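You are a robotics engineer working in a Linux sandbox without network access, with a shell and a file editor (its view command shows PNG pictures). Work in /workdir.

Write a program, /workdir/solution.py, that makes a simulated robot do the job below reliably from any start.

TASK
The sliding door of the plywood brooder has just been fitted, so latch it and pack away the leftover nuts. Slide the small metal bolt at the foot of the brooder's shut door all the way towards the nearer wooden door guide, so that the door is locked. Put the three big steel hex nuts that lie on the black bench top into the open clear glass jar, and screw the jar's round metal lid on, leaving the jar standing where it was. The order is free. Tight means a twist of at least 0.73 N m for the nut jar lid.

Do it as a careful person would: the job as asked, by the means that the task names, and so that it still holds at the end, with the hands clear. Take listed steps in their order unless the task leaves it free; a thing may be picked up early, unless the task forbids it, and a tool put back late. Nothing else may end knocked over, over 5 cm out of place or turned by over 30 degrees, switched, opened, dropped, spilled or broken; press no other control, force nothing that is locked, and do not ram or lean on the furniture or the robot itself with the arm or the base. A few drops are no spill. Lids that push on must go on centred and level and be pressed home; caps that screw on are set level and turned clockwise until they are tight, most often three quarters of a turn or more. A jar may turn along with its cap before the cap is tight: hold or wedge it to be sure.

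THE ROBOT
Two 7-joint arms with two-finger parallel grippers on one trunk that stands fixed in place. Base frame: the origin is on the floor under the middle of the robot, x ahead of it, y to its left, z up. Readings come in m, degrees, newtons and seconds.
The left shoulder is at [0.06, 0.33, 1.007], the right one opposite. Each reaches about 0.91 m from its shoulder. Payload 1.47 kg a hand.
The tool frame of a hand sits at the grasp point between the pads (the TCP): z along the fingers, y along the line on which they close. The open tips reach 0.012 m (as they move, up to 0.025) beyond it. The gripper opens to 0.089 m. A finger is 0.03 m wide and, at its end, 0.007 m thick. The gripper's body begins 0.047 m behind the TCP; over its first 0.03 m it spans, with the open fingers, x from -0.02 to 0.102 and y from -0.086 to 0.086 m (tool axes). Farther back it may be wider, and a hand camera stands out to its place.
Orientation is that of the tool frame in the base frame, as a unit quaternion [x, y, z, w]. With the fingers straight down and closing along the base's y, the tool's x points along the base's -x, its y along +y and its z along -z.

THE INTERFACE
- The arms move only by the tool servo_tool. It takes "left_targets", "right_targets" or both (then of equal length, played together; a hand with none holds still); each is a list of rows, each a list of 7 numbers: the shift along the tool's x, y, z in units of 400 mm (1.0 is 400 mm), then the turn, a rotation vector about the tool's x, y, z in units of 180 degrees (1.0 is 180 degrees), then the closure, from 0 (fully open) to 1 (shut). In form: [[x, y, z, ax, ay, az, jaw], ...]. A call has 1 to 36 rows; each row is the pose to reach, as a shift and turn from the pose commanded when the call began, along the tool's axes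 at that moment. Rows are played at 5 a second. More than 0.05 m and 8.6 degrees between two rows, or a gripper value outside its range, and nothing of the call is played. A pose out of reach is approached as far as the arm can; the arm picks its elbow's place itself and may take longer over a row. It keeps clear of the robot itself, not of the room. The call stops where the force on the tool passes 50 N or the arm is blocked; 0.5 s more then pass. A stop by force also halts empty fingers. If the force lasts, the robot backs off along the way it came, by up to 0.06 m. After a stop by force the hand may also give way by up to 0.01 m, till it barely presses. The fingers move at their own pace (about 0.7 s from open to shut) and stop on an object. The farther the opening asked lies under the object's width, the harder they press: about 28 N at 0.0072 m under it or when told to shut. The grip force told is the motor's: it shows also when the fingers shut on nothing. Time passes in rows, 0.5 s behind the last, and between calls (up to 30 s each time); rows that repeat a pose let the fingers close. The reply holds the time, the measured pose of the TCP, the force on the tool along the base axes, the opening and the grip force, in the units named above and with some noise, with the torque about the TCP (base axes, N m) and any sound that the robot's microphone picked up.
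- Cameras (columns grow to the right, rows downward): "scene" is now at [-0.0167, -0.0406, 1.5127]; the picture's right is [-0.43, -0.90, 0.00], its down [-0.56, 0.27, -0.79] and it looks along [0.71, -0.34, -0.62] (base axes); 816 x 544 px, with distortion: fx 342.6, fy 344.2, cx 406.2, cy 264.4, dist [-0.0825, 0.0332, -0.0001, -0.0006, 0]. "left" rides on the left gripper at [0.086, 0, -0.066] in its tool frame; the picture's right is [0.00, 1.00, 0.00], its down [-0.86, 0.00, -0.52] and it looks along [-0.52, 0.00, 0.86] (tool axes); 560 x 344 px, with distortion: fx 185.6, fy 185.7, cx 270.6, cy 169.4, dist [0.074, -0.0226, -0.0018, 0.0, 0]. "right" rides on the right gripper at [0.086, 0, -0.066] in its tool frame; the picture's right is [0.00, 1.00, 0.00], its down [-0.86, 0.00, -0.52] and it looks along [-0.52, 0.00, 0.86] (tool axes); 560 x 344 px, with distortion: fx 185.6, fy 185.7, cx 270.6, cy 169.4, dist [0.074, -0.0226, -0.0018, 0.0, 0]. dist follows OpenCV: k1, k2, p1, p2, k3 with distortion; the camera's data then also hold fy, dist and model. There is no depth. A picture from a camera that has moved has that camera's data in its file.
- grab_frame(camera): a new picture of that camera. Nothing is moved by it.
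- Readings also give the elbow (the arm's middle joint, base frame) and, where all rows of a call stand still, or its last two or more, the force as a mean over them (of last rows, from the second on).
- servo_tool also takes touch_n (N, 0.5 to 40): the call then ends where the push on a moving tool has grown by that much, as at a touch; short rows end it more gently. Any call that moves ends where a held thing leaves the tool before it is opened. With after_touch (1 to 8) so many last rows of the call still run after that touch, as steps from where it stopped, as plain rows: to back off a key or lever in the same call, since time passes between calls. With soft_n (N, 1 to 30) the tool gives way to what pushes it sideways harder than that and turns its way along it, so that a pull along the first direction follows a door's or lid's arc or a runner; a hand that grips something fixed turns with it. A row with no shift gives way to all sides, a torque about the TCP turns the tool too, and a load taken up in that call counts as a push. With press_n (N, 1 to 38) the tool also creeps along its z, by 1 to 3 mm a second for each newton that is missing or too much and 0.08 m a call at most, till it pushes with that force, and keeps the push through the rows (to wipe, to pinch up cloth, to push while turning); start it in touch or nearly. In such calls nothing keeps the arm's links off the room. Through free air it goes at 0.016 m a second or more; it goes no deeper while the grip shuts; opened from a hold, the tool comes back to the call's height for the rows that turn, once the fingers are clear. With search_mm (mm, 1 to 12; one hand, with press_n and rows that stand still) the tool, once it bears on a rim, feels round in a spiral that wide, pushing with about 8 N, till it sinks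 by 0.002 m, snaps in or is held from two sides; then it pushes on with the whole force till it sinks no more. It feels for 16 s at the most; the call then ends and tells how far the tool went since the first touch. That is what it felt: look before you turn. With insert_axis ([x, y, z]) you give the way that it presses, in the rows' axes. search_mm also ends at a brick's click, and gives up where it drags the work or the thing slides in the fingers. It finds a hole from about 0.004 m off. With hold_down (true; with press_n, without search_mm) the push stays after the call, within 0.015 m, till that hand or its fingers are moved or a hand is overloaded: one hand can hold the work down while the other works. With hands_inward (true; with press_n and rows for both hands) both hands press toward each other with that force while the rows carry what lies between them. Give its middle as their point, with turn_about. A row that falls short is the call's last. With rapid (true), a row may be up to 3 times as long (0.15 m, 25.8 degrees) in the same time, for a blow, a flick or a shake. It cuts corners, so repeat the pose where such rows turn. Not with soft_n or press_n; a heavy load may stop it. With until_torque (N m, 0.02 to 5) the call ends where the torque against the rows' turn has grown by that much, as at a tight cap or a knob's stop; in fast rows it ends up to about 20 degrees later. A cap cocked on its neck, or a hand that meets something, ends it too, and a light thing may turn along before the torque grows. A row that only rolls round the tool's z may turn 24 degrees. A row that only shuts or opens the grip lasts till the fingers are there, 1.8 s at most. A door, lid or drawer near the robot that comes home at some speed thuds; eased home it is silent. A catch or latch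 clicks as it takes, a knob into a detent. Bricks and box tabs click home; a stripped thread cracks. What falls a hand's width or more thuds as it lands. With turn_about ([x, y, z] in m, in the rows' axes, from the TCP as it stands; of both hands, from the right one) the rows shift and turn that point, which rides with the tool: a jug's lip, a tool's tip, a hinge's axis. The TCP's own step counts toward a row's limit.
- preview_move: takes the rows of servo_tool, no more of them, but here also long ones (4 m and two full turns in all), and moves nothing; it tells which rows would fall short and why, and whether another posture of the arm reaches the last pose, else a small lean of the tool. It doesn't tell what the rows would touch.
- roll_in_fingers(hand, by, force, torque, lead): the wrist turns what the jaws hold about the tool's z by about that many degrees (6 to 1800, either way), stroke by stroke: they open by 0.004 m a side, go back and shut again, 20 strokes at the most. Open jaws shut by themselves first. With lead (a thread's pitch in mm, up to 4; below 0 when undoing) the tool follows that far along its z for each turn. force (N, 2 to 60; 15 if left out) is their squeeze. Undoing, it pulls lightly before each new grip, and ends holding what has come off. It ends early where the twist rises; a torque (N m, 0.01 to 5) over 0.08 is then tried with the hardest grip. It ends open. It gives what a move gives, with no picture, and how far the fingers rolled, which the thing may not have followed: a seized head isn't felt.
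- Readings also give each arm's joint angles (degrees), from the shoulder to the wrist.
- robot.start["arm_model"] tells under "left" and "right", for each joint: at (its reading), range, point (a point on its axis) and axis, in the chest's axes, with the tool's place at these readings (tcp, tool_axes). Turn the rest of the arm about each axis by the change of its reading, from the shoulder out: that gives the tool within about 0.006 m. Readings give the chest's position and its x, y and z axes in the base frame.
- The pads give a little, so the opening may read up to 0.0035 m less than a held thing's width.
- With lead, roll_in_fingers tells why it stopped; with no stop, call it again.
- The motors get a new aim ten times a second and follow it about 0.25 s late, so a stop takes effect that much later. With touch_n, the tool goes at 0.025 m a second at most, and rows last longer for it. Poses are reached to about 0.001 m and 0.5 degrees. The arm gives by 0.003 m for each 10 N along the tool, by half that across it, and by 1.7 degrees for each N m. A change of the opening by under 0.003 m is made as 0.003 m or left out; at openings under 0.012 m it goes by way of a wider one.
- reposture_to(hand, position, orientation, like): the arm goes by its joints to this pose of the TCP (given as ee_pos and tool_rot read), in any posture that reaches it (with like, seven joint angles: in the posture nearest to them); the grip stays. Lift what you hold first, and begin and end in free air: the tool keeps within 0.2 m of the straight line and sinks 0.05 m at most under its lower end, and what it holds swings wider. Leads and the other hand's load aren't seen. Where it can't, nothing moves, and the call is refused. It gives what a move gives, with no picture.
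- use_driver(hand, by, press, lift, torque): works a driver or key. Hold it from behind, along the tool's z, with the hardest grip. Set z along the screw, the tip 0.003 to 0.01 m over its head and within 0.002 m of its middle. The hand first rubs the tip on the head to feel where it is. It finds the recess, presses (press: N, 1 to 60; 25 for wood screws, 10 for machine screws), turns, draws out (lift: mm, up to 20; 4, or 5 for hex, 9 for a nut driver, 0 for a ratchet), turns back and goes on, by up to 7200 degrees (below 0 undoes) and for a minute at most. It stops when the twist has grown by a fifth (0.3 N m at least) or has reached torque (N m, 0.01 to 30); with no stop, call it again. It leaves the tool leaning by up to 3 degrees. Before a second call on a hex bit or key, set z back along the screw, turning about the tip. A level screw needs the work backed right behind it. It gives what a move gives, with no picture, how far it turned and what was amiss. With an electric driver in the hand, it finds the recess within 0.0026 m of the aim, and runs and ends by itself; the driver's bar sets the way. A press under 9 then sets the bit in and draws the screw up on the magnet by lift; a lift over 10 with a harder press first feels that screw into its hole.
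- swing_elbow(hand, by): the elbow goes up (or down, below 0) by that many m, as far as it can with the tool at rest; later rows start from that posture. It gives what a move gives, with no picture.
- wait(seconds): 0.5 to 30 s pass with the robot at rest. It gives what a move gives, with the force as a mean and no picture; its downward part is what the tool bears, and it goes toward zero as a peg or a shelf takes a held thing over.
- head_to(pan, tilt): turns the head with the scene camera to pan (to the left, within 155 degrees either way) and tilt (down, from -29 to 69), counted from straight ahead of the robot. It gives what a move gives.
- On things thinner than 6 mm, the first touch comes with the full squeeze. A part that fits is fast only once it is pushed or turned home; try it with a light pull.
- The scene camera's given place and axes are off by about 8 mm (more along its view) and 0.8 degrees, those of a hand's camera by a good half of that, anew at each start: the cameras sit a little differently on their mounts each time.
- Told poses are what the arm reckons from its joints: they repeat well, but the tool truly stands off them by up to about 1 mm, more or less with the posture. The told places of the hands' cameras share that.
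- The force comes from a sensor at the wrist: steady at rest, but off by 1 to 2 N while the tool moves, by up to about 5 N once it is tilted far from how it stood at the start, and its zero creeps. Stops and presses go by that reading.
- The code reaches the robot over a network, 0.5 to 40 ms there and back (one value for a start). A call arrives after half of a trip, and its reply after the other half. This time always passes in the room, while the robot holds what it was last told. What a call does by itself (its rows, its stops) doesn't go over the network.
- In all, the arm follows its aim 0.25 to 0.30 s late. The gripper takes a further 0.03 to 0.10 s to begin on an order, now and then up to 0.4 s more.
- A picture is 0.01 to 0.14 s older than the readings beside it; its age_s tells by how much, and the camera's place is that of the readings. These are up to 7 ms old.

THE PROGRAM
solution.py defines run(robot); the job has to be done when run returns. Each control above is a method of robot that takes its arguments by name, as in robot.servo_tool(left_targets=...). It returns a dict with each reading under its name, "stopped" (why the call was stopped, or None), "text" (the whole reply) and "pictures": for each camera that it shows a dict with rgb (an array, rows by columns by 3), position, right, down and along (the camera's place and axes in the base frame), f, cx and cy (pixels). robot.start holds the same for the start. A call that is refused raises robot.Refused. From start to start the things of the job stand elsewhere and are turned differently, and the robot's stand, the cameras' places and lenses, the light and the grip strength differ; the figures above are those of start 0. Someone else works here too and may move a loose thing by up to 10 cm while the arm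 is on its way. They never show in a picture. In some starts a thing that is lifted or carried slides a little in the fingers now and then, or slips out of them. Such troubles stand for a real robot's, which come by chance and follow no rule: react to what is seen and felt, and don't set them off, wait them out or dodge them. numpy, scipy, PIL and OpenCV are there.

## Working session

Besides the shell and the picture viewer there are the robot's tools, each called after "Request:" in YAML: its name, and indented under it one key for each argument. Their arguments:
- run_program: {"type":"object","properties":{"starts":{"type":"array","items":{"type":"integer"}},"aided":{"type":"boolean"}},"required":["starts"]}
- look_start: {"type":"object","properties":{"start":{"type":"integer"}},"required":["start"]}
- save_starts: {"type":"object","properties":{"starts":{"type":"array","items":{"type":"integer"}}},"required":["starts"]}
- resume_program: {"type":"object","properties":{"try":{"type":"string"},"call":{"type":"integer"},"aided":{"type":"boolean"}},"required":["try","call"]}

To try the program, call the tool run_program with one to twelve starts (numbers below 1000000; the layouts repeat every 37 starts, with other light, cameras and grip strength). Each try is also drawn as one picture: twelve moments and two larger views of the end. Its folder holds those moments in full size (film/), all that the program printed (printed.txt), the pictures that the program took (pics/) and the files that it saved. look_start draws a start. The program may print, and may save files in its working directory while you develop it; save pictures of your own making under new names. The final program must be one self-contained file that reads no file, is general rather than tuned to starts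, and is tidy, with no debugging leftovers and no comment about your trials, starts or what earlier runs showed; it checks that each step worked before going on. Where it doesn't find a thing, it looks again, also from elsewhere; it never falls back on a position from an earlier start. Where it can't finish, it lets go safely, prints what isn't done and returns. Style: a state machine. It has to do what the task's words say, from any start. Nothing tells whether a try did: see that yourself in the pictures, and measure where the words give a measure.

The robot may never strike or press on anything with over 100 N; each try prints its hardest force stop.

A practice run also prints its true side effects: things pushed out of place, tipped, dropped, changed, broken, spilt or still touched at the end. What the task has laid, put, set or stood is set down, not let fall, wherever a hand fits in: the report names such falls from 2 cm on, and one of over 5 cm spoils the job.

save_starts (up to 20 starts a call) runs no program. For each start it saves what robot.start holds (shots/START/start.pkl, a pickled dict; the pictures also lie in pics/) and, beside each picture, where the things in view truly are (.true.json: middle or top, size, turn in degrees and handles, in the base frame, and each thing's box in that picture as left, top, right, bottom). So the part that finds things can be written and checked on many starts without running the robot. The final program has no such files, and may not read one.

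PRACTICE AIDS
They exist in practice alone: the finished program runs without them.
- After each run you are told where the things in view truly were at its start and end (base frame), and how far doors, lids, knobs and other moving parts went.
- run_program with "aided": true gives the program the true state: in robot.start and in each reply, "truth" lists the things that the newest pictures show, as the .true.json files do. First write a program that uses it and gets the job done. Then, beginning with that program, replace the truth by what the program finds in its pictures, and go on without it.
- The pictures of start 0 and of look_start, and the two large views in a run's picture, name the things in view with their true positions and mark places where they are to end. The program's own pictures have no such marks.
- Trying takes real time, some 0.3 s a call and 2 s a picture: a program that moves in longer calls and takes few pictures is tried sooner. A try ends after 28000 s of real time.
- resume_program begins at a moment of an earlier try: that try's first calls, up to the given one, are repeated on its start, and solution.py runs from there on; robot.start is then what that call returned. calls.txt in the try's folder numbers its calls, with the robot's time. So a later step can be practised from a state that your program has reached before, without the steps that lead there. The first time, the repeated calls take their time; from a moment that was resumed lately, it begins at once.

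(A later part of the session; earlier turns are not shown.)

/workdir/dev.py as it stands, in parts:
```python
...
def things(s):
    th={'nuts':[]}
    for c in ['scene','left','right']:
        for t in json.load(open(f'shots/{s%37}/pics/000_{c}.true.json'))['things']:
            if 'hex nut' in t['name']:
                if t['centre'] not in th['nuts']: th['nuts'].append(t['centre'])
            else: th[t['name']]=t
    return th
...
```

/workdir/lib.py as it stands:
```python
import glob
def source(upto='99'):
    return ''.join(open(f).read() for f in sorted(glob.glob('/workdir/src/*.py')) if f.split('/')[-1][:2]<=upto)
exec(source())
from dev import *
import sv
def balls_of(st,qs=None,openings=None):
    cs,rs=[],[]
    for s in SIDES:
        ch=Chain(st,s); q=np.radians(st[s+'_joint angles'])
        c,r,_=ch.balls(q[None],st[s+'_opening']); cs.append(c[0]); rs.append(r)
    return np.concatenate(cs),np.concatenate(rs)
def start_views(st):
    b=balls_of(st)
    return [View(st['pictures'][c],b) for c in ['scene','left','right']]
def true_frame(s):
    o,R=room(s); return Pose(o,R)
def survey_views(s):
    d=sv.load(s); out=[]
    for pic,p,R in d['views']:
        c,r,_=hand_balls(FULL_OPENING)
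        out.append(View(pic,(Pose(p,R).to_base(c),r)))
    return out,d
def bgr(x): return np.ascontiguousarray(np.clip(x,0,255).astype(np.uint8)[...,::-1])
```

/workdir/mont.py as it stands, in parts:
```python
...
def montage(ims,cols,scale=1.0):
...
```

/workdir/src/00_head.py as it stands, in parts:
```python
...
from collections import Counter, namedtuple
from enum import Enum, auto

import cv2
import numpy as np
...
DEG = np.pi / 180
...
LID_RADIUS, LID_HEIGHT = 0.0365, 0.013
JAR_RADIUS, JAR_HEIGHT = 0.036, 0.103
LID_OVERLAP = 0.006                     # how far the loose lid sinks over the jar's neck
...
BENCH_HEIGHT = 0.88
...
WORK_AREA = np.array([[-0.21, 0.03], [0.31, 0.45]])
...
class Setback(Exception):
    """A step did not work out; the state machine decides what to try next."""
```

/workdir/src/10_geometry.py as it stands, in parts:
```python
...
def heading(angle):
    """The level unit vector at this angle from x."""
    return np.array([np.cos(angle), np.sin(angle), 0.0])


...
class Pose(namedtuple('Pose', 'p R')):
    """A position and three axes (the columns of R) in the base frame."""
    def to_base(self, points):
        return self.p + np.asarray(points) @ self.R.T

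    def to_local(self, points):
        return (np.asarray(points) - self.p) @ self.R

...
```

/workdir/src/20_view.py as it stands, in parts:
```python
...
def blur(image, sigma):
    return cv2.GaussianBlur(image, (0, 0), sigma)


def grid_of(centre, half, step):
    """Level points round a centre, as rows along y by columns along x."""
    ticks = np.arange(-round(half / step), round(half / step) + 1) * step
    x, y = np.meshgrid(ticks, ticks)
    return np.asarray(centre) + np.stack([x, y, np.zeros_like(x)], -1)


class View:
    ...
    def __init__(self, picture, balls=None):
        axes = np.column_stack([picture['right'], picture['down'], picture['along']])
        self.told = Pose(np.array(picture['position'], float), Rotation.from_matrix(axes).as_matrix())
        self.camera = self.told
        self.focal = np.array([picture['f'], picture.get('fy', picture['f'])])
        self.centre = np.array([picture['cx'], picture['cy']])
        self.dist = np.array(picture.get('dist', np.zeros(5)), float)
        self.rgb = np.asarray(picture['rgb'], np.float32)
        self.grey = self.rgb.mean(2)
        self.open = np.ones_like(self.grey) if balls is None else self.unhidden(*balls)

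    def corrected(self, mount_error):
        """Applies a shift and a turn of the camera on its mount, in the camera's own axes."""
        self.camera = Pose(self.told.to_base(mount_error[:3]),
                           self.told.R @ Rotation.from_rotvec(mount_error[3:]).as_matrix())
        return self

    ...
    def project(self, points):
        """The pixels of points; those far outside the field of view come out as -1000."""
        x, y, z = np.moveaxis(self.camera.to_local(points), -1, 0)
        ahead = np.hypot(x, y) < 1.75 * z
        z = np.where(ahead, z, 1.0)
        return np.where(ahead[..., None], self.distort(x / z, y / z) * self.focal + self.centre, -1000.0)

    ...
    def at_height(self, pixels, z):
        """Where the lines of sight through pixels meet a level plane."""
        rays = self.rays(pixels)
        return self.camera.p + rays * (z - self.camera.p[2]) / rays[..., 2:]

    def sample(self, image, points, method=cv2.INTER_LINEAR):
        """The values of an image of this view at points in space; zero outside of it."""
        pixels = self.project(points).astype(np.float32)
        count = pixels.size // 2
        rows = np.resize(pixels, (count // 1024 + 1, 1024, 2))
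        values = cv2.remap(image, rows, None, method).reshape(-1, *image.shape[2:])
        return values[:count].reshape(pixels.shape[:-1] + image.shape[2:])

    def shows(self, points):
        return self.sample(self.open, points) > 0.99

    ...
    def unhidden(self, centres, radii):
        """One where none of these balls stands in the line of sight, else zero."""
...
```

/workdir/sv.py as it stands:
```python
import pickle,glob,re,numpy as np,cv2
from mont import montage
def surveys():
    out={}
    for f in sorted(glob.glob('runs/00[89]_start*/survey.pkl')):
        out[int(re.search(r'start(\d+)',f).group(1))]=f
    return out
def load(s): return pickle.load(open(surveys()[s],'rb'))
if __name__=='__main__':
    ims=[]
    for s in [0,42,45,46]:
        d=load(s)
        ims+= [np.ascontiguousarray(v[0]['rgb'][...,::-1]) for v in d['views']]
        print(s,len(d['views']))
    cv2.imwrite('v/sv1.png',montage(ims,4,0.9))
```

View /workdir/v/t1.png

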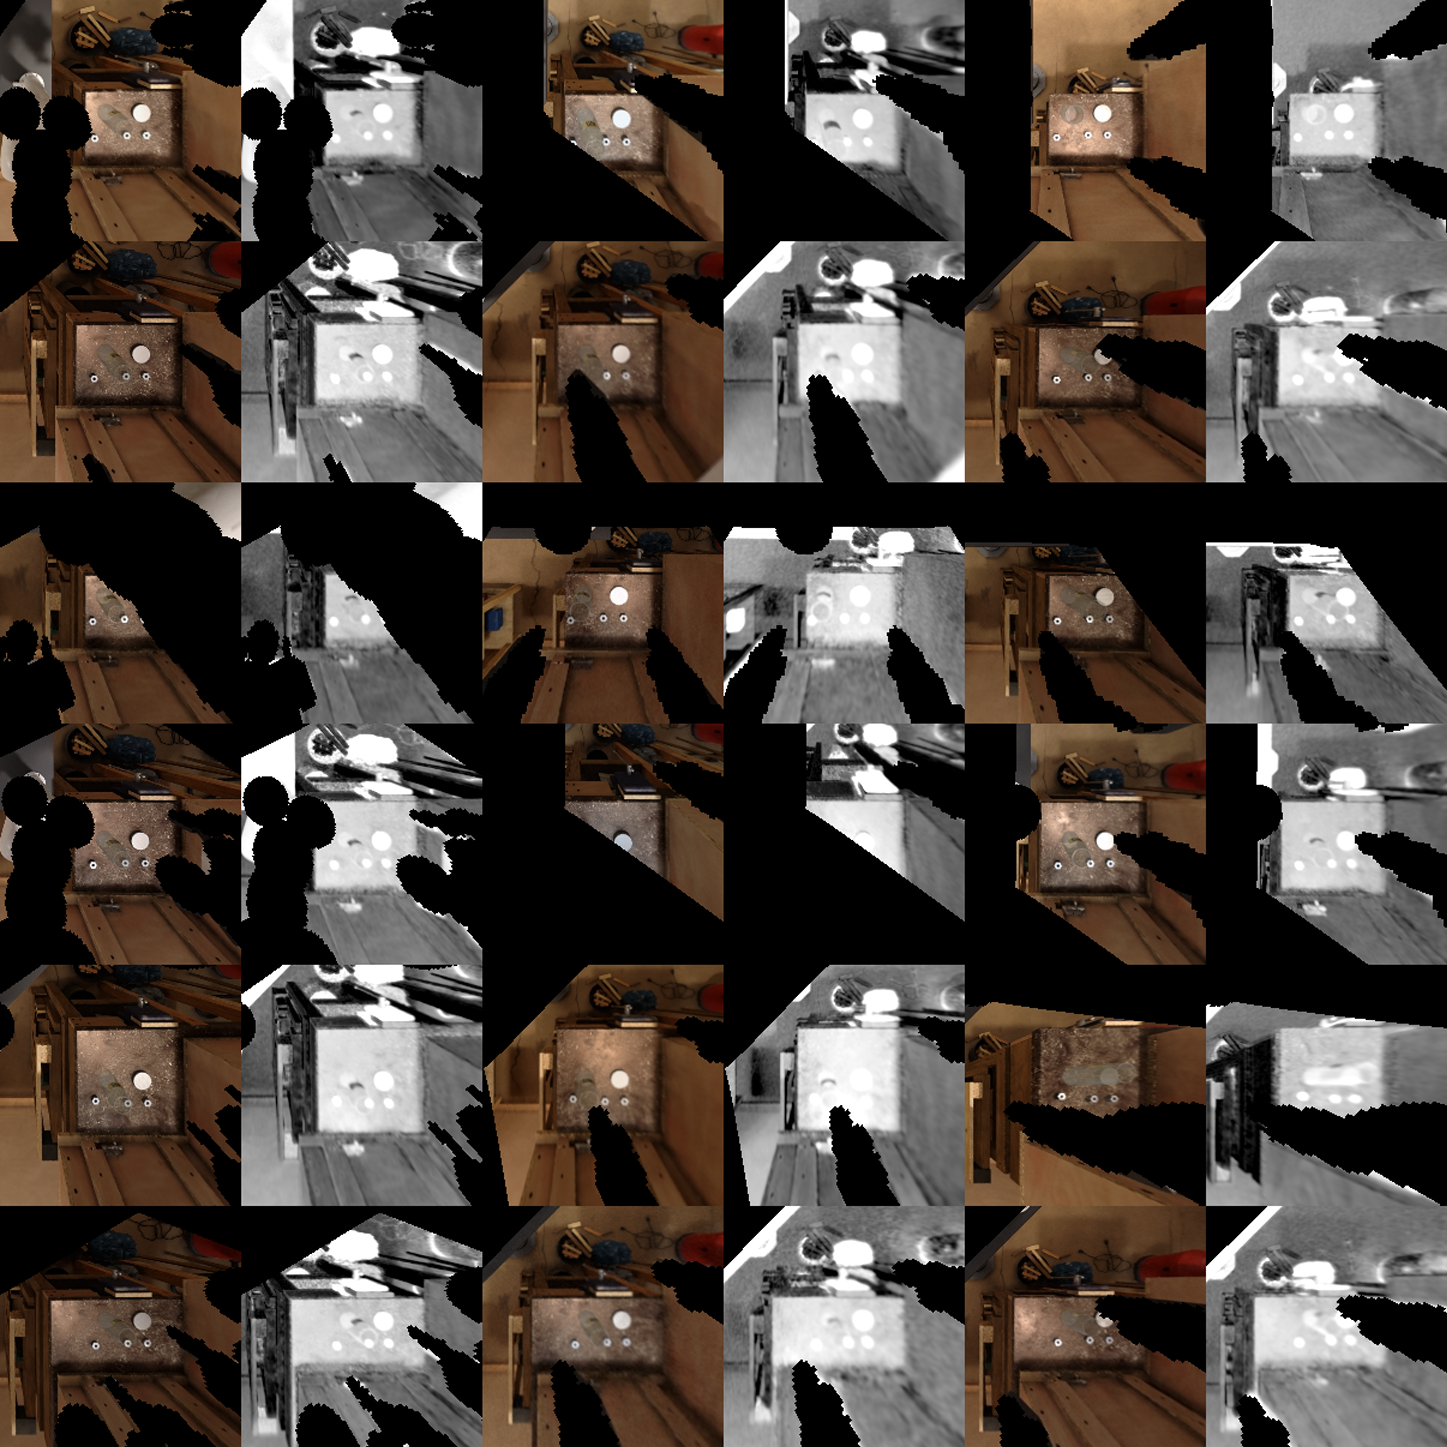

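```bash
cd /workdir && cat > src/22_calibrate.py <<'EOF'


def peak_of(response):
    """The highest value of a map, and its column and row to a fraction of a cell."""
    row, column = np.unravel_index(np.argmax(response), response.shape)
    place = np.array([column, row], float)
    if 0 < row < response.shape[0] - 1 and 0 < column < response.shape[1] - 1:
        for axis, (a, b, c) in enumerate((response[row, column - 1:column + 2],
                                          response[row - 1:row + 2, column])):
            place[axis] += 0.5 * (a - c) / min(a - 2 * b + c, -1e-9)
    return float(response[row, column]), place


def scratch_matches(views, frame, reach):
    """Pixels of two views each that show the same scratches on the bench."""
    step, half = 0.001, 16
    centre = [*WORK_AREA.mean(0), BENCH_HEIGHT]
    points = frame.to_base(grid_of(centre, 0.26, step))
    textures, usable = [], []
    for view in views:
        detail = view.sample(view.grey, points, cv2.INTER_CUBIC)
        detail = blur(detail, 0.8) - blur(detail, 3.5)
        textures.append(detail / (np.sqrt(blur(detail ** 2, 5)) + 1.0))
        on_bench = view.shows(points) & (blur(view.sample(view.steel, points), 3) > 0.5)
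        usable.append(ndimage.minimum_filter(on_bench, 2 * half + 1, mode='constant'))
    matches = []
    wide = half + reach
    for a, b in combinations(range(len(views)), 2):
        for row, column in product(range(wide, len(points) - wide, 18), repeat=2):
            if usable[a][row, column] and usable[b][row, column]:
                patch = textures[a][row - half:row + half + 1, column - half:column + half + 1]
                window = textures[b][row - wide:row + wide + 1, column - wide:column + wide + 1]
                likeness, place = peak_of(cv2.matchTemplate(window, patch, cv2.TM_CCOEFF_NORMED))
                if likeness > 0.45:
                    shift = frame.R[:, :2] @ (place - reach) * step
                    here = points[row, column]
                    matches.append((a, b, *views[a].project(here), *views[b].project(here + shift)))
    return np.array(matches).reshape(-1, 6)


def calibrate(views, frame):
    """Finds how a hand's camera sits on its mount, so that its views of the bench agree."""
    usual = np.array([0.004] * 3 + [0.5 * DEG] * 3)

    def misfit(error, matches):
        ends = np.zeros((2, len(matches), 2))
        for index, view in enumerate(views):
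            view.corrected(error)
            for end in (0, 1):
                own = matches[:, end] == index
                ends[end, own] = view.at_height(matches[own, 2 + 2 * end:4 + 2 * end], BENCH_HEIGHT)[:, :2]
        return np.concatenate([(ends[0] - ends[1]).ravel() / 0.0004, error / usual])

    error = np.zeros(6)
    for reach, scales in ((22, (6, 2)), (4, (1,))):
        for view in views:
            view.corrected(error)
        matches = scratch_matches(views, frame, reach)
        for scale in scales:
            error = least_squares(misfit, error, x_scale=usual, loss='cauchy', f_scale=scale,
                                  args=(matches,)).x
    agreeing = np.linalg.norm(misfit(error, matches)[:-6].reshape(-1, 2), axis=1) < 2
    if DEBUG: print(len(matches), agreeing.sum(), np.round(np.median(np.abs(misfit(error, matches)[:-6]))*0.4,2), Counter(map(tuple,matches[agreeing,:2].astype(int).tolist())))
    if agreeing.sum() < 20:
        raise Setback('the views of the bench do not agree')
    return error
EOF
python3 - <<'EOF'
import re
p='/workdir/src/00_head.py'; s=open(p).read()
s=s.replace("from enum import Enum, auto\n","from enum import Enum, auto\nfrom itertools import combinations, product\n")
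open(p,'w').write(s)
p='/workdir/src/20_view.py'; s=open(p).read()
s=s.replace("""if balls is None else self.unhidden(*balls)
""","""if balls is None else self.unhidden(*balls)
        colour = np.log(blur(self.rgb, 1.0) + 4)
        self.blueness = colour[..., 2] - colour[..., 1]
        wood = np.percentile(self.blueness[self.open > 0], 30) if self.open.any() else 0.0
        self.steel = np.clip((self.blueness - wood) / 0.25, 0, 1)
""")
open(p,'w').write(s)
EOF
cat > t4.py <<'EOF'
from lib import *
import lib,time
lib.DEBUG=True
cal={}
for s in sv.surveys():
    vs,d=survey_views(s); F=true_frame(s); t=time.time()
    try: e=calibrate(vs,F)
    except Setback as x: print(s,x); continue
    cal[s]=e
    print(s,len(vs),np.round(e[:3]*1000,1),np.round(e[3:]/DEG,2),f'{time.time()-t:.1f}s')
pickle.dump(cal,open('cal.pkl','wb'))
EOF
python3 t4.py
```

```text
830 721 0.19 Counter({(0, 3): 203, (2, 3): 173, (0, 2): 154, (0, 1): 74, (1, 2): 63, (1, 3): 54})
0 4 [ 0.9 -7.4 -0.8] [-0.07  0.48 -0.02] 0.8s
515 434 0.2 Counter({(0, 3): 138, (2, 3): 115, (0, 2): 112, (0, 1): 26, (1, 3): 24, (1, 2): 19})
14 4 [ 1.1 -2.6 11.4] [-0.87  0.69 -0.5 ] 0.8s
1156 1071 0.11 Counter({(0, 3): 299, (2, 3): 260, (0, 2): 239, (0, 1): 106, (1, 3): 84, (1, 2): 83})
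19 4 [ 3.  -3.1  3. ] [-0.33 -0.31  0.05] 0.9s
674 557 0.21 Counter({(0, 3): 150, (2, 3): 136, (0, 2): 132, (0, 1): 57, (1, 2): 41, (1, 3): 41})
4 4 [ 0.9  2.  -9.2] [-0.01  0.06 -0.03] 0.7s
739 654 0.14 Counter({(0, 3): 171, (2, 3): 160, (0, 2): 147, (0, 1): 70, (1, 2): 56, (1, 3): 50})
42 4 [-0.2 -0.2  2.6] [ 0.18 -0.25 -0.07] 0.7s
830 755 0.17 Counter({(2, 3): 197, (0, 3): 177, (0, 2): 166, (0, 1): 80, (1, 2): 73, (1, 3): 62})
45 4 [1.  2.4 2.7] [ 0.08 -0.03  0.18] 0.8s
840 746 0.1 Counter({(0, 3): 207, (2, 3): 191, (0, 2): 147, (0, 1): 73, (1, 2): 65, (1, 3): 63})
46 4 [ 3.6 -2.7 -0.6] [ 0.23 -0.22 -0.01] 0.7s
789 693 0.18 Counter({(0, 2): 192, (2, 3): 158, (0, 3): 148, (0, 1): 84, (1, 2): 71, (1, 3): 40})
49 4 [ 1.9 -0.3  4.3] [ 0.01 -0.11  0.03] 0.7s
611 500 0.2 Counter({(2, 3): 142, (0, 3): 117, (0, 2): 103, (0, 1): 51, (1, 2): 47, (1, 3): 40})
50 4 [ 3.5 -0.2  7.4] [ 0.59  0.39 -0.11] 0.7s
672 521 0.15 Counter({(0, 2): 127, (0, 3): 112, (2, 3): 111, (0, 1): 70, (1, 3): 52, (1, 2): 49})
58 4 [ 5.3  1.1 14.2] [-0.26  0.38 -0.06] 0.7s
853 707 0.26 Counter({(0, 3): 194, (2, 3): 175, (0, 2): 136, (0, 1): 77, (1, 2): 64, (1, 3): 61})
63 4 [2.6 2.4 3.8] [-0.51 -0.07  0.13] 0.7s
805 704 0.11 Counter({(0, 3): 195, (2, 3): 190, (0, 2): 126, (0, 1): 87, (1, 3): 66, (1, 2): 40})
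68 4 [1.4 3.2 9. ] [ 0.13  0.11 -0.49] 0.7s
905 705 0.3 Counter({(0, 3): 198, (2, 3): 154, (0, 2): 108, (0, 1): 99, (1, 3): 86, (1, 2): 60})
76 4 [ 1.9 -8.7  2. ] [ 0.22 -0.32 -0.23] 0.8s
868 768 0.16 Counter({(0, 3): 207, (0, 2): 178, (2, 3): 175, (0, 1): 86, (1, 2): 71, (1, 3): 51})
81 4 [ 2.1 -1.  -2.1] [-0.28  0.02  0.06] 0.7s
742 663 0.15 Counter({(0, 2): 153, (2, 3): 153, (0, 3): 135, (0, 1): 115, (1, 3): 60, (1, 2): 47})
96 4 [ 2.3 -1.4  5.6] [-0.45 -0.03 -0.14] 0.7s
```

```bash
cd /workdir && cat >> lib.py <<'EOF'
def calibrated(s):
    vs,d=survey_views(s); e=pickle.load(open('cal.pkl','rb'))[s]
    return [v.corrected(e) for v in vs],d
def truth_of(s):
    th=things(s); names=list(th)
    jar=[th[n] for n in names if 'jar' in n and 'lid' not in n][0]; lid=[th[n] for n in names if 'lid' in n][0]
    return np.array(th['nuts']),np.array(lid['centre']),np.array(jar['centre'])
EOF
cat > t5.py <<'EOF'
from lib import *
print({k:v for k,v in things(0).items()})
ims=[]
for s in [0,14,19,50,58,76]:
    vs,d=calibrated(s); nuts,lid,jar=truth_of(s)
    for v in [vs[0],vs[2],vs[3]]:
        for c,z,half in[(nuts[0],.893,.03),(lid,.893,.06),(jar,.983,.06)]:
            P=grid_of([c[0],c[1],z],half,half/90)
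            im=bgr(v.sample(v.rgb,P,cv2.INTER_CUBIC)); cv2.drawMarker(im,(90,90),(0,255,0),cv2.MARKER_CROSS,8)
            ims.append(im)
cv2.imwrite('v/t1.png',montage(ims,9,1.0))
EOF
python3 t5.py
```

```text
{'nuts': [[0.61, -0.101, 0.886], [0.667, -0.044, 0.886], [0.525, -0.2, 0.886]], 'brooder door bolt': {'name': 'brooder door bolt', 'centre': [0.656, -0.257, 0.916], 'handles': [[0.65, -0.241, 0.916]], 'moves': 'slides', 'axis': [0.71, 0.71, 0.0], 'now': 0.022, 'shut_open': [0.0, 0.022], 'box': [246, 217, 268, 233]}, 'nut jar': {'name': 'nut jar', 'centre': [0.49, -0.094, 0.931], 'size': [0.072, 0.072, 0.103], 'yaw': -135.0, 'tilt': 0, 'foot_top_z': [0.88, 0.983], 'box': [305, 160, 343, 207]}, 'nut jar lid': {'name': 'nut jar lid', 'centre': [0.589, 0.005, 0.886], 'size': [0.073, 0.073, 0.013], 'yaw': -135.0, 'tilt': 0, 'foot_top_z': [0.88, 0.893], 'box': [335, 190, 363, 212]}, 'vice jaw': {'name': 'vice jaw', 'centre': [0.521, 0.197, 0.821], 'moves': 'slides', 'axis': [0.71, -0.71, 0.0], 'now': 0.096, 'shut_open': [0.0, 0.1], 'box': [390, 142, 439, 199]}, 'brooder door': {'name': 'brooder door', 'centre': [0.718, -0.222, 1.038], 'handles': [[0.721, -0.225, 1.168]], 'moves': 'slides', 'axis': [0.0, 0.0, 1.0], 'now': -0.0, 'shut_open': [0.0, 0.25], 'box': [196, 215, 324, 363]}}Traceback (most recent call last):
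  File "/workdir/t5.py", line 5, in <module>
    vs,d=calibrated(s); nuts,lid,jar=truth_of(s)
                                     ~~~~~~~~^^^
  File "/workdir/lib.py", line 30, in truth_of
    jar=[th[n] for n in names if 'jar' in n and 'lid' not in n][0]; lid=[th[n] for n in names if 'lid' in n][0]
                                                                        ~~~~~~~~~~~~~~~~~~~~~~~~~~~~~~~~~~~~^^^
IndexError: list index out of range
```

View /workdir/v/t1.png

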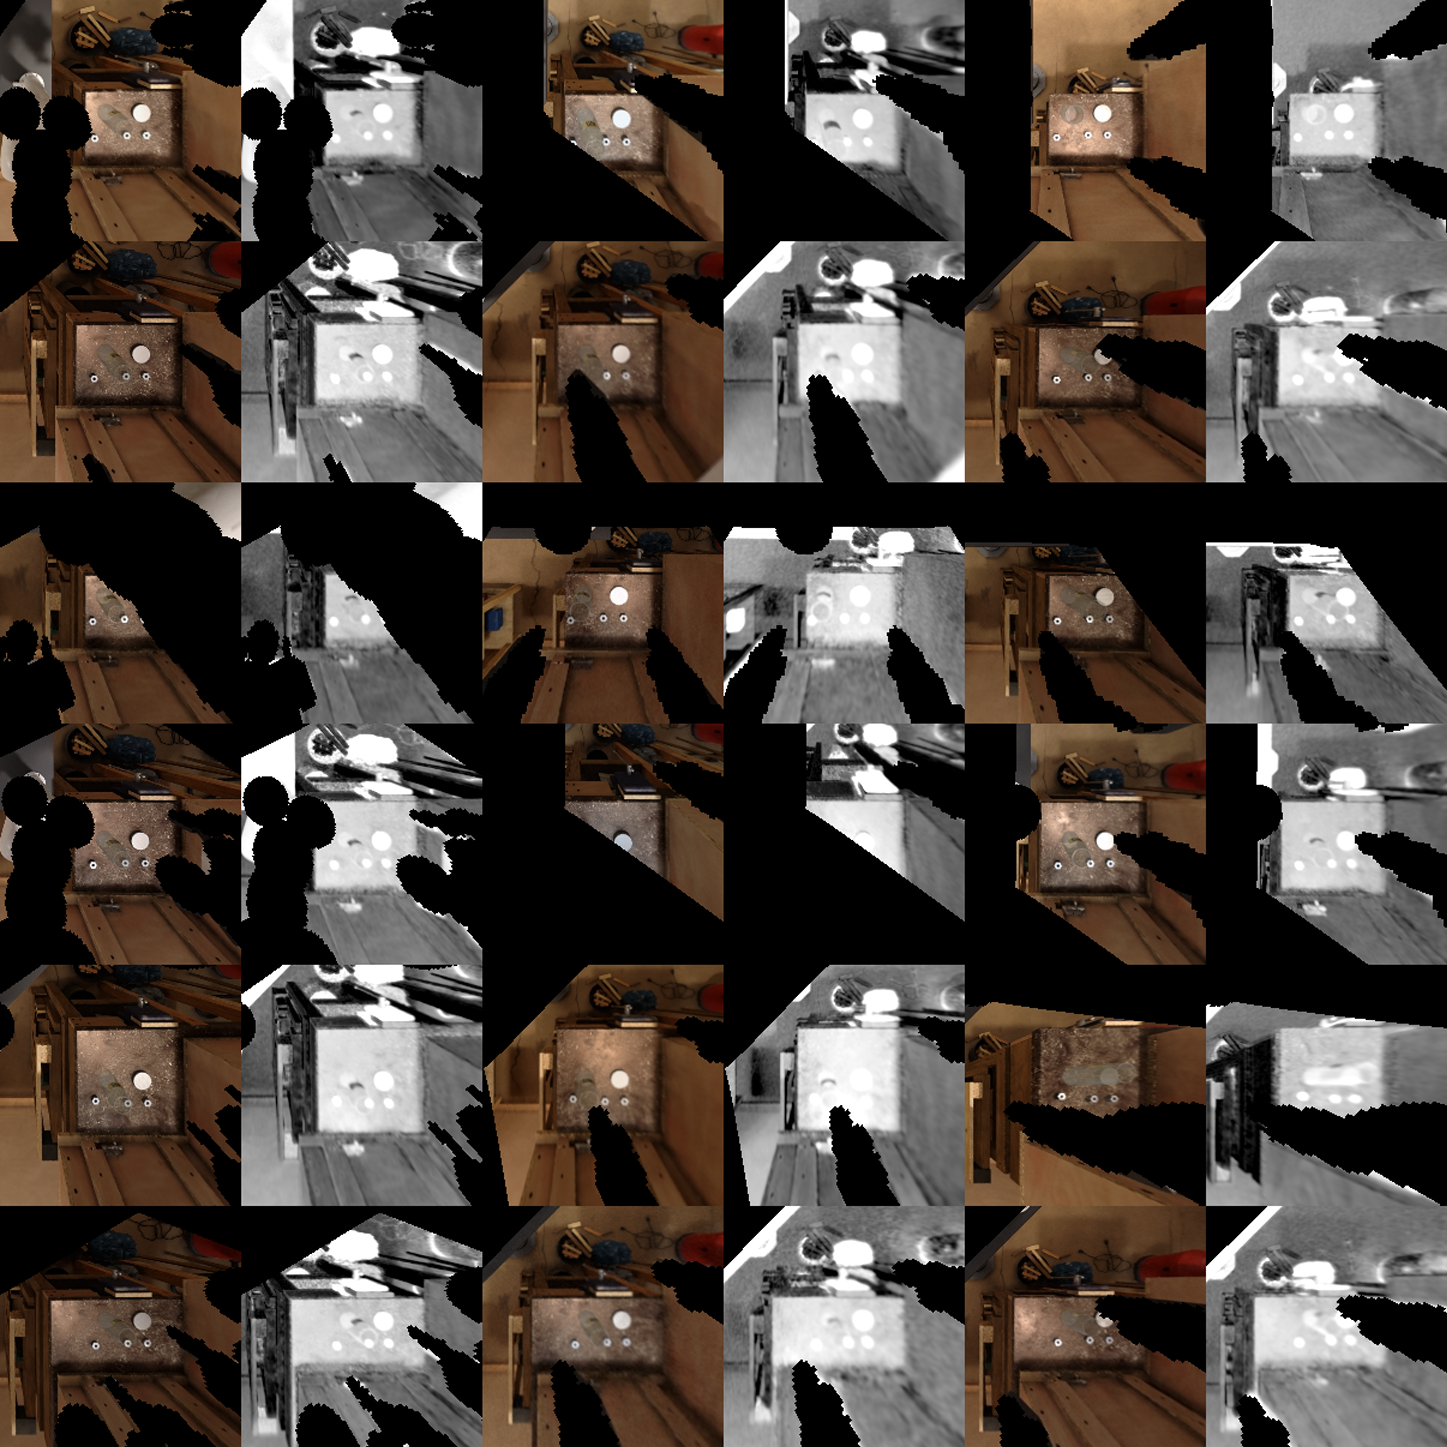

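```bash
cd /workdir && cat >> lib.py <<'EOF'
def truth_of(s):
    th=things(s); F=true_frame(s)
    lid=th['nut jar lid']['centre'] if 'nut jar lid' in th else F.to_base([0.138,0.232,0.886])
    jar=th['nut jar']['centre'] if 'nut jar' in th else F.to_base([-0.002,0.232,0.931])
    nuts=th['nuts'] if len(th['nuts'])==3 else F.to_base([[-0.052,0.132,.886],[0.078,0.142,.886],[0.158,0.142,.886]])
    return np.array(nuts),np.array(lid),np.array(jar)
EOF
sed -i '/^print({k/d' t5.py; rm v/t1.png; python3 t5.py
```

```text
(no output)
```

View /workdir/v/t1.png

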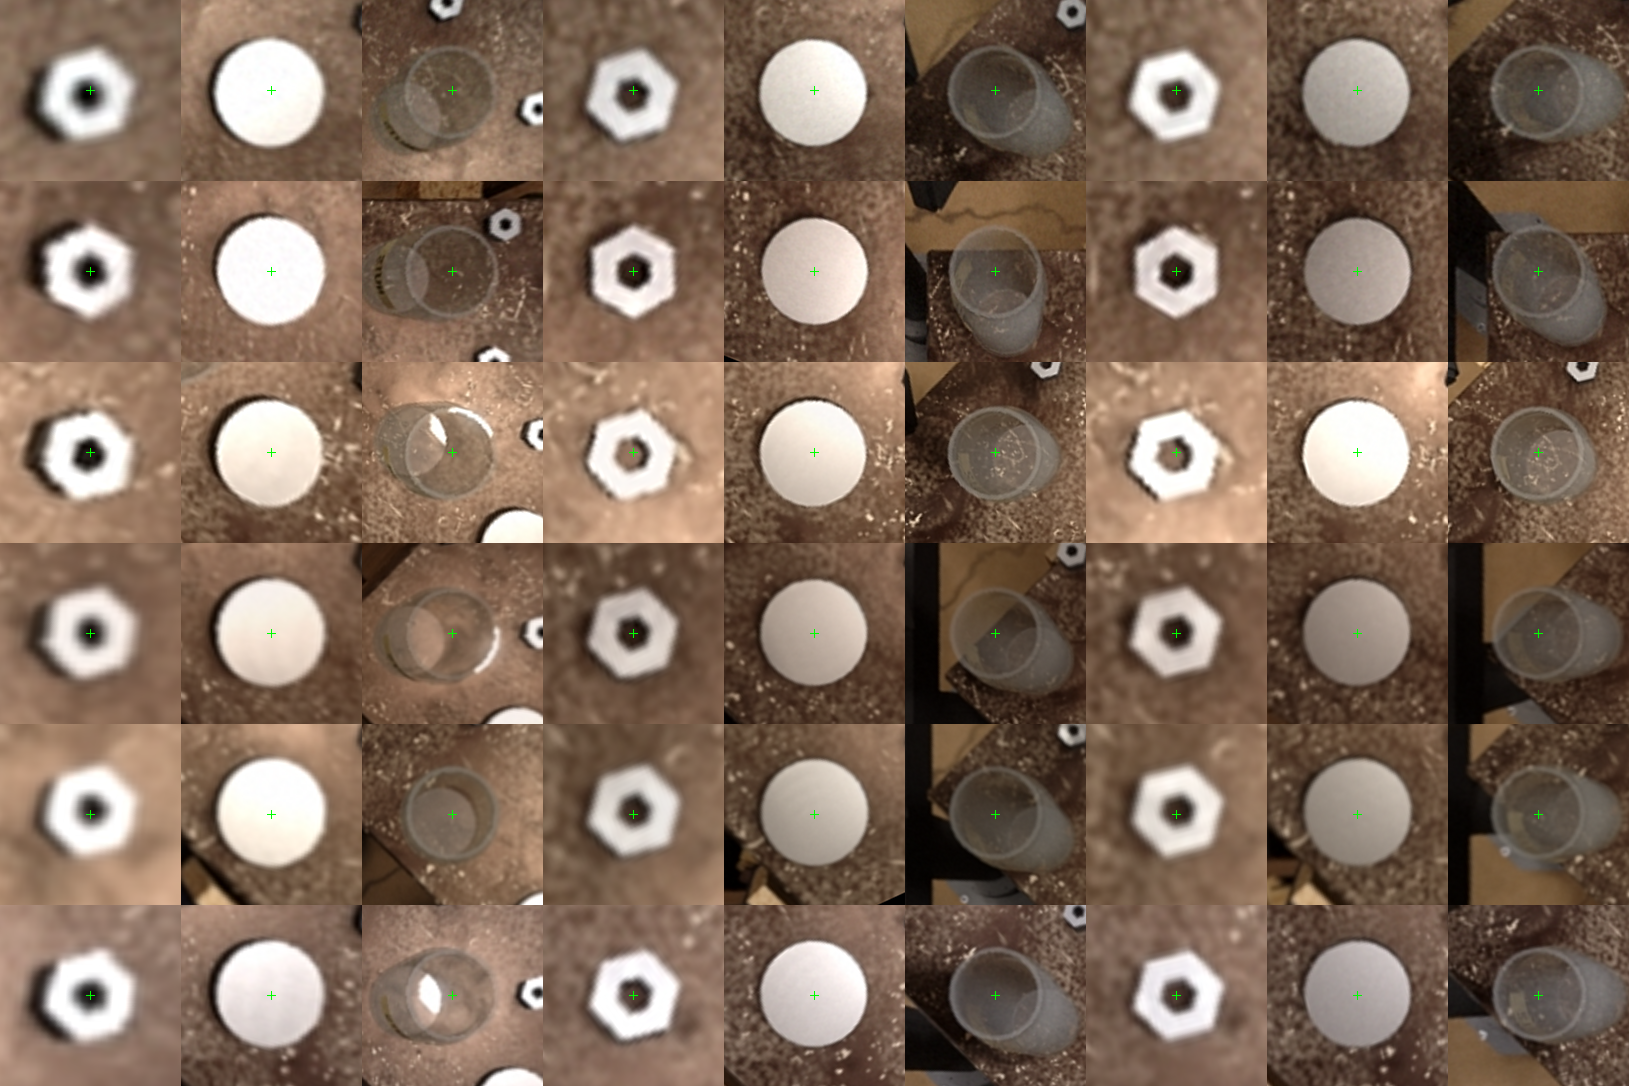

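```bash
cd /workdir && cat > t6.py <<'EOF'
from lib import *
# radial profiles of the rim in several channels
import matplotlib; matplotlib.use('Agg')
import matplotlib.pyplot as plt
fig,ax=plt.subplots(2,4,figsize=(16,8))
rr=np.arange(0.018,0.045,0.0005); an=np.linspace(0,2*np.pi,72,endpoint=False)
for s in sv.surveys():
    vs,d=calibrated(s); nuts,lid,jar=truth_of(s)
    for v,col in zip([vs[0],vs[2],vs[3]],'rgb'):
        P=np.array([jar[0],jar[1],.983])+rr[:,None,None]*np.array([heading(a) for a in an])
        c=np.log(v.sample(v.rgb,P)+4)
        for k,f in enumerate([c[...,2],c[...,2]-c[...,1],c[...,1]-c[...,0],c[...,2]-c[...,0]]):
            m=np.median(f-f[(rr>0.0235)&(rr<0.0255)|(rr>0.033)&(rr<0.035)].mean(0),1); ax[0,k].plot(rr,m,col,lw=.5)
        P=np.array([lid[0],lid[1],.893])+rr[:,None,None]*np.array([heading(a) for a in an])
        ax[1,0].plot(rr,np.median(v.sample(v.rgb,P)[...,2],1),col,lw=.5)
        for n in nuts:
            P=np.array([n[0],n[1],.893])+(rr-0.018)[:,None,None]*np.array([heading(a) for a in an])
            ax[1,1].plot(rr-.018,np.median(np.log(v.sample(v.rgb,P)[...,2]+4),1),col,lw=.3)
plt.tight_layout(); plt.savefig('v/t1.png',dpi=80)
EOF
python3 t6.py
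```

```text
Traceback (most recent call last):
  File "/workdir/t6.py", line 3, in <module>
    import matplotlib; matplotlib.use('Agg')
    ^^^^^^^^^^^^^^^^^
ModuleNotFoundError: No module named 'matplotlib'
```

View /workdir/v/t1.png

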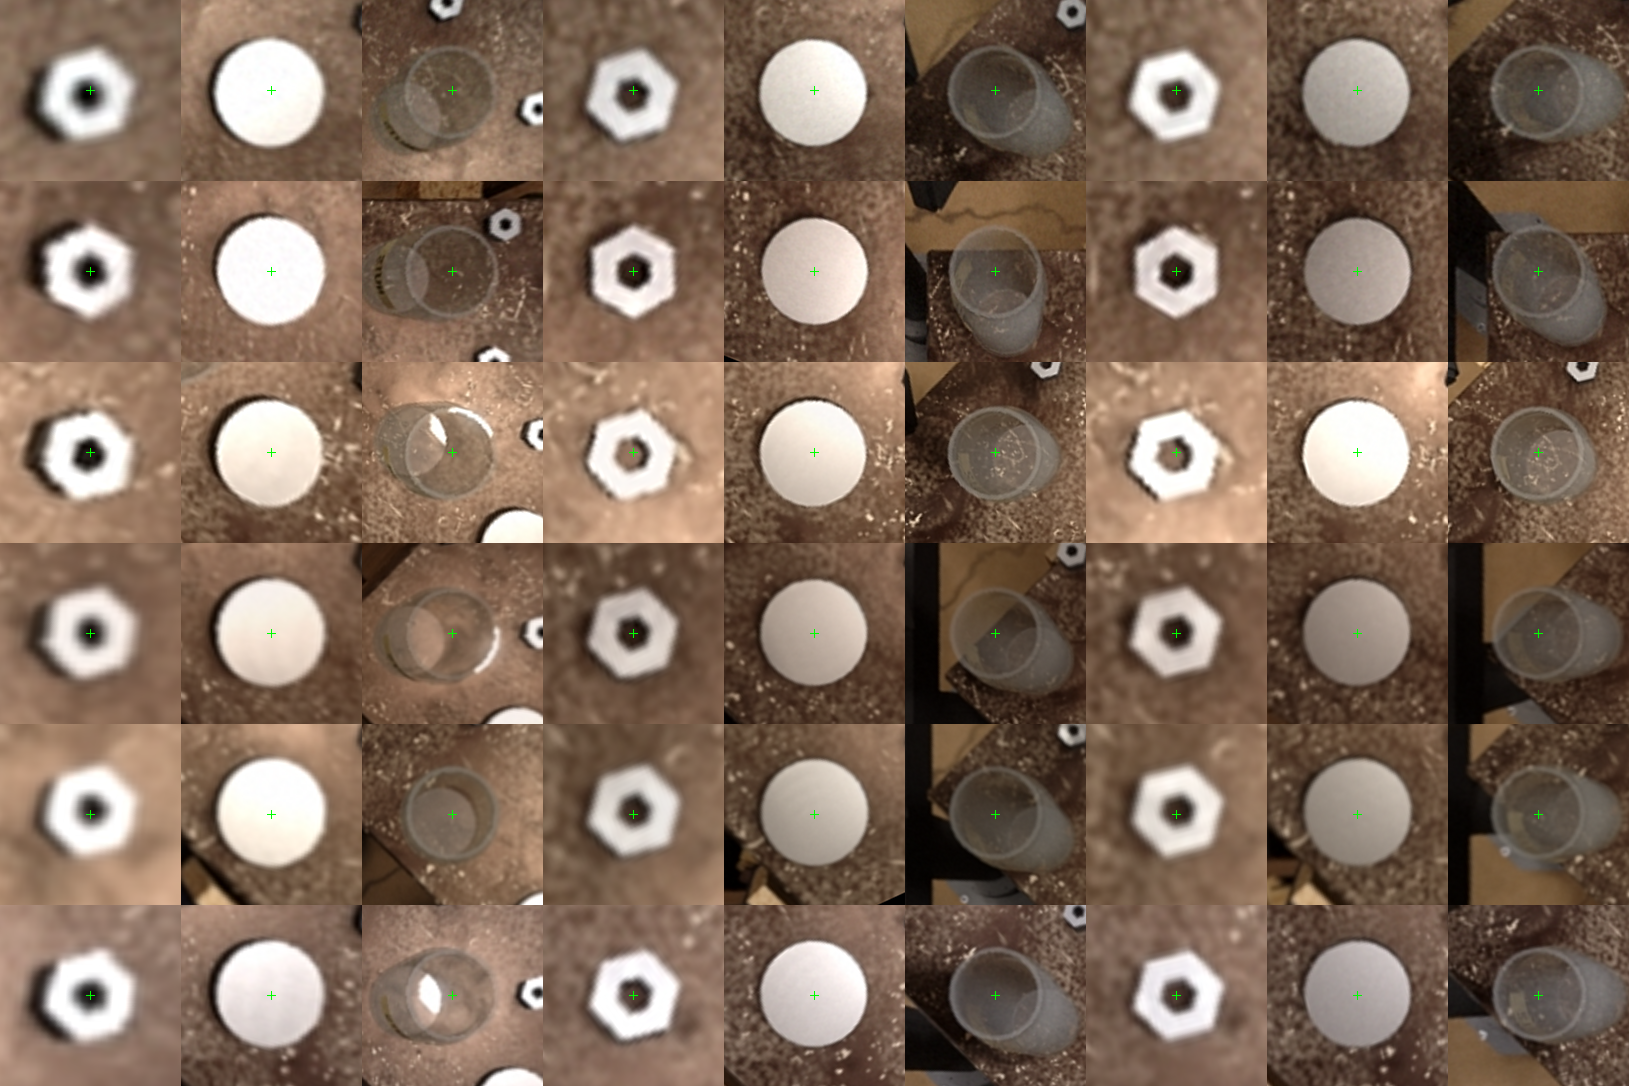

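```bash
cd /workdir && cat > t6.py <<'EOF'
from lib import *
np.set_printoptions(linewidth=200,suppress=True)
rr=np.arange(0.022,0.040,0.001); an=np.linspace(0,2*np.pi,72,endpoint=False); H=np.array([heading(a) for a in an])
R={k:[] for k in range(6)}
for s in sv.surveys():
    vs,d=calibrated(s); nuts,lid,jar=truth_of(s)
    for v in [vs[0],vs[2],vs[3]]:
        c=np.log(v.sample(v.rgb,np.array([jar[0],jar[1],.983])+rr[:,None,None]*H)+4)
        for k,f in enumerate([c[...,2],c[...,2]-c[...,1],c[...,1]-c[...,0],c[...,2]-c[...,0]]):
            R[k].append(np.median(f-f[[2,3,12,13]].mean(0),1))
        R[4].append(np.median(np.log(v.sample(v.rgb,np.array([lid[0],lid[1],.893])+(rr[:,None,None]+.004)*H)[...,2]+4),1))
        for n in nuts: R[5].append(np.median(np.log(v.sample(v.rgb,np.array([n[0],n[1],.893])+(rr-0.022)[:,None,None]*H)[...,2]+4),1))
print(np.round(rr*1000).astype(int))
for k in R:
    a=np.array(R[k]); print(k); print(np.round(100*np.percentile(a,[10,50,90],axis=0)).astype(int))
EOF
python3 t6.py
```

```text
[22 23 24 25 26 27 28 29 30 31 32 33 34 35 36 37 38 39]
0
[[ -3  -4  -3  -4  -1   5  12  16  17  10   1  -6 -10 -14 -15 -18 -19 -23]
 [  5   5   5   6   7  14  27  38  34  18   6   1  -4  -6  -8  -7  -8 -10]
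 [ 13  13  13  13  16  23  41  51  53  33  12   5   4   3   3   3   3   3]]
1
[[ 0  0  0  0  1  2  3  4  4  2  1 -2 -3 -4 -4 -5 -5 -6]
 [ 2  1  1  2  2  4  7  8  8  5  2  0 -1 -2 -2 -2 -2 -3]
 [ 4  3  3  3  4  7  9 11 11  8  3  1  0  0  0  0  0  0]]
2
[[ 0  0  1  1  2  3  4  5  4  3  1 -2 -4 -6 -7 -7 -8 -9]
 [ 3  3  3  3  4  5  7  8  7  4  2  0 -3 -4 -4 -4 -4 -5]
 [ 6  6  6  6  6  8 11 12 11  8  3  1 -1 -1 -1 -2 -2 -2]]
3
[[  0   0   1   1   2   5   7  10   9   5   2  -4  -8 -10 -11 -12 -13 -15]
 [  5   5   5   6   7   9  15  17  15   9   3   0  -5  -6  -6  -7  -7  -8]
 [  9   9   9   9  11  14  19  23  22  15   6   2  -1  -1  -1  -2  -2  -2]]
4
[[501 501 501 501 500 500 501 500 492 471 432 390 376 380 383 386 388 390]
 [532 533 532 532 533 533 533 533 524 503 468 442 428 422 425 426 427 432]
 [554 554 554 554 554 553 553 550 543 525 504 476 461 455 455 456 457 458]]
5
[[263 274 288 317 359 432 481 503 512 514 514 513 510 499 471 428 396 374]
 [368 373 381 399 431 477 517 537 545 548 549 547 542 533 510 482 461 450]
 [457 457 454 461 481 507 532 550 554 555 555 555 554 547 528 509 493 487]]
```

```bash
cd /workdir && cat > src/24_things.py <<'EOF'


# ---------------------------------------------------------------- finding the loose things

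class Layer:
    """A view redrawn on a plane, a millimetre to the cell, where round things look round."""

    STEP, RIM = 0.001, 45

    def __init__(self, view, plane, half):
        self.plane, self.half = plane, round(half / self.STEP)
        points = plane.to_base(grid_of(np.zeros(3), (self.half + self.RIM) * self.STEP, self.STEP))
        self.colour = np.log(blur(np.maximum(view.sample(view.rgb, points, cv2.INTER_CUBIC), 0), 0.8) + 4)
        self.shown = view.shows(points)

    def circle(self, image, radius, count):
        """For each cell the image's values at evenly spread points on a circle round it."""
        size = 2 * self.half + 1
        middle = self.half + self.RIM
        places = middle + radius / self.STEP * np.array(
            [heading(angle)[:2] for angle in np.linspace(0, 2 * np.pi, count, endpoint=False)])
        image = np.ascontiguousarray(image, np.float32)
        return np.array([cv2.getRectSubPix(image, (size, size), tuple(place)) for place in places])

    def sees(self, radius, count):
        return self.circle(self.shown, radius, count) > 0.99


def nut_response(layer):
    """High at the middle of a bright ring that has a darker hole and darker surroundings."""
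    blue = layer.colour[..., 2]
    ring = layer.circle(blue, 0.0098, 12)
    over_hole = np.sort(ring - layer.circle(blue, 0.002, 12), axis=0)[:4].mean(0)
    over_bench = np.sort(ring - layer.circle(blue, 0.018, 12), axis=0)[2:8].mean(0)
    return np.minimum(over_hole, over_bench), layer.sees(0.017, 12).all(0)


def lid_response(layer):
    """High at the middle of an even disc that is brighter than its surroundings."""
    blue = layer.colour[..., 2]
    seen = layer.sees(LID_RADIUS + 0.003, 24)
    inside = layer.circle(blue, LID_RADIUS - 0.003, 24)
    edge = np.tanh((inside - layer.circle(blue, LID_RADIUS + 0.0015, 24)) / 0.5)
    uneven = np.abs(inside - layer.circle(blue, LID_RADIUS - 0.012, 24))
    count = seen.sum(0)
    return ((edge - 2 * np.minimum(uneven, 0.4)) * seen).sum(0) / np.maximum(count, 12), count >= 12


def rim_response(layer):
    """High at the middle of the thin, pale ring that the jar's mouth makes."""
    pale = layer.colour[..., 2] - MIX * layer.colour[..., 0]
    seen = layer.sees(NECK_RADIUS + 0.004, 60) & layer.sees(NECK_RADIUS - 0.004, 60)
    sides = np.maximum(*(layer.circle(pale, NECK_RADIUS + d, 60) for d in (-0.0037, 0.0037)))
    ridge = np.tanh((layer.circle(pale, NECK_RADIUS, 60) - sides) / SOFT)
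    count = seen.sum(0)
    return (ridge * seen).sum(0) / np.maximum(count, 36), count >= 20
EOF
sed -i 's/^JAR_RADIUS, JAR_HEIGHT = 0.036, 0.103/JAR_RADIUS, JAR_HEIGHT, NECK_RADIUS = 0.036, 0.103, 0.0293/' src/00_head.py
cat > t7.py <<'EOF'
from lib import *
import lib,time
np.set_printoptions(linewidth=200,suppress=True,precision=2)
def evaluate(resp,ok,F,c,truths,excl):
    n=resp.shape[0]//2; r=np.where(ok,resp,-9).copy(); out=[]
    Y,X=np.mgrid[-n:n+1,-n:n+1]*0.001
    for t in truths:
        l=F.to_local(t)-c; near=np.hypot(X-l[0],Y-l[1])<0.006
        v,p=peak_of(np.where(near,r,-9)); out.append((v,np.hypot(*((p-n)*0.001-l[:2]))*1000))
    for t in truths:
        l=F.to_local(t)-c; r[np.hypot(X-l[0],Y-l[1])<excl]=-9
    r[(Y+c[1]<0.03)|(X+c[0]>0.31)]=-9
    return out,r.max()
res={}
for s in sv.surveys():
    vs,d=calibrated(s); nuts,lid,jar=truth_of(s); F=true_frame(s)
    for k in (0,2,3):
        v=vs[k]; c=np.array([0.05,0.22,.893])
        L=Layer(v,Pose(F.to_base(c),F.R),0.26)
        for name,f,t,e in[('nut',nut_response,nuts,0.012),('lid',lid_response,[lid],0.02)]:
            o,fa=evaluate(*f(L),F,c,t,e); res.setdefault((name,k),[]).extend([(a,b,fa) for a,b in o if a>-5])
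        c=np.array([0.05,0.22,.983]); L=Layer(v,Pose(F.to_base(c),F.R),0.26)
        for lib.MIX,lib.SOFT in[(0,.1),(0.5,.06),(1,.05),(0.7,.04)]:
            o,fa=evaluate(*rim_response(L),F,c,[jar],0.008); res.setdefault((f'rim{lib.MIX}',k),[]).extend([(a,b,fa) for a,b in o])
for k in sorted(res):
    a=np.array(res[k]); print(k,len(a),'true',np.percentile(a[:,0],[0,20,50]),'err',np.percentile(a[:,1],[50,100]),'false',np.percentile(a[:,2],[50,100]),'margin',np.sort(a[:,0]-a[:,2])[:3])
EOF
time python3 t7.py
```

```text
('lid', 0) 15 true [0.64 0.76 0.81] err [1.04 1.9 ] false [0.19 0.33] margin [0.5  0.51 0.51]
('lid', 2) 15 true [0.76 0.81 0.84] err [1.04 1.62] false [0.23 0.36] margin [0.42 0.48 0.55]
('lid', 3) 15 true [0.71 0.8  0.83] err [0.97 1.61] false [0.21 0.34] margin [0.43 0.49 0.51]
('nut', 0) 45 true [0.47 0.81 1.06] err [1.07 2.39] false [0.65 1.04] margin [-0.51 -0.48 -0.23]
('nut', 2) 45 true [0.38 0.73 0.97] err [1.25 3.11] false [0.25 0.43] margin [0.04 0.16 0.25]
('nut', 3) 45 true [0.4  0.73 1.01] err [1.29 2.52] false [0.29 0.41] margin [0.19 0.19 0.3 ]
('rim0', 0) 15 true [-0.13  0.42  0.56] err [1.11 3.4 ] false [0.17 0.27] margin [-0.25 -0.07  0.03]
('rim0', 2) 15 true [0.82 0.87 0.89] err [0.67 1.83] false [0.2  0.34] margin [0.48 0.63 0.64]
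('rim0', 3) 15 true [0.68 0.81 0.86] err [0.75 1.55] false [0.19 0.33] margin [0.44 0.53 0.55]
('rim0.5', 0) 15 true [0.13 0.63 0.79] err [0.94 2.51] false [0.19 0.28] margin [-0.01  0.31  0.42]
('rim0.5', 2) 15 true [0.83 0.86 0.89] err [0.67 1.92] false [0.21 0.38] margin [0.46 0.6  0.61]
('rim0.5', 3) 15 true [0.64 0.78 0.84] err [0.74 1.69] false [0.21 0.33] margin [0.41 0.51 0.51]
('rim0.7', 0) 15 true [0.43 0.79 0.91] err [0.96 1.7 ] false [0.21 0.3 ] margin [0.28 0.56 0.59]
('rim0.7', 2) 15 true [0.85 0.86 0.88] err [0.69 1.98] false [0.22 0.42] margin [0.44 0.58 0.59]
('rim0.7', 3) 15 true [0.62 0.78 0.84] err [0.67 1.83] false [0.23 0.38] margin [0.4  0.45 0.47]
('rim1', 0) 15 true [0.62 0.76 0.82] err [0.77 1.21] false [0.19 0.26] margin [0.42 0.5  0.59]
('rim1', 2) 15 true [0.58 0.64 0.69] err [1.09 2.21] false [0.2  0.31] margin [0.31 0.38 0.45]
('rim1', 3) 15 true [0.44 0.53 0.63] err [1.15 3.11] false [0.18 0.33] margin [0.28 0.31 0.32]
real	0m37.801s
user	0m27.975s
sys	0m10.479s
```

```bash
cd /workdir && sed -i 's/- MIX \* layer/- 0.8 * layer/; s/ \/ SOFT)/ \/ 0.045)/' src/24_things.py && cat > t8.py <<'EOF'
from lib import *
ims=[]
for s in sv.surveys():
    vs,d=calibrated(s); nuts,lid,jar=truth_of(s); F=true_frame(s)
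    for k in (0,2,3):
        v=vs[k]; c=np.array([0.05,0.22,.893])
        L=Layer(v,Pose(F.to_base(c),F.R),0.26); r,ok=nut_response(L); r=np.where(ok,r,-9)
        n=260; Y,X=np.mgrid[-n:n+1,-n:n+1]*0.001
        for t in nuts:
            l=F.to_local(t)-c; r[np.hypot(X-l[0],Y-l[1])<.012]=-9
        r[(Y+c[1]<0.03)|(X+c[0]>0.31)]=-9
        val,p=peak_of(r)
        if val>0.33:
            l=c+np.append((p-n)*.001,0)
            im=bgr(v.sample(v.rgb,F.to_base(grid_of(l,0.05,0.0006)),cv2.INTER_CUBIC)); cv2.putText(im,f'{s} {k} {val:.2f} {l[0]:.2f} {l[1]:.2f}',(2,12),0,0.4,(0,255,0)); ims.append(im)
cv2.imwrite('v/t8.png',montage(ims,8,1.0))
EOF
python3 t8.py
```

```text
(no output)
```

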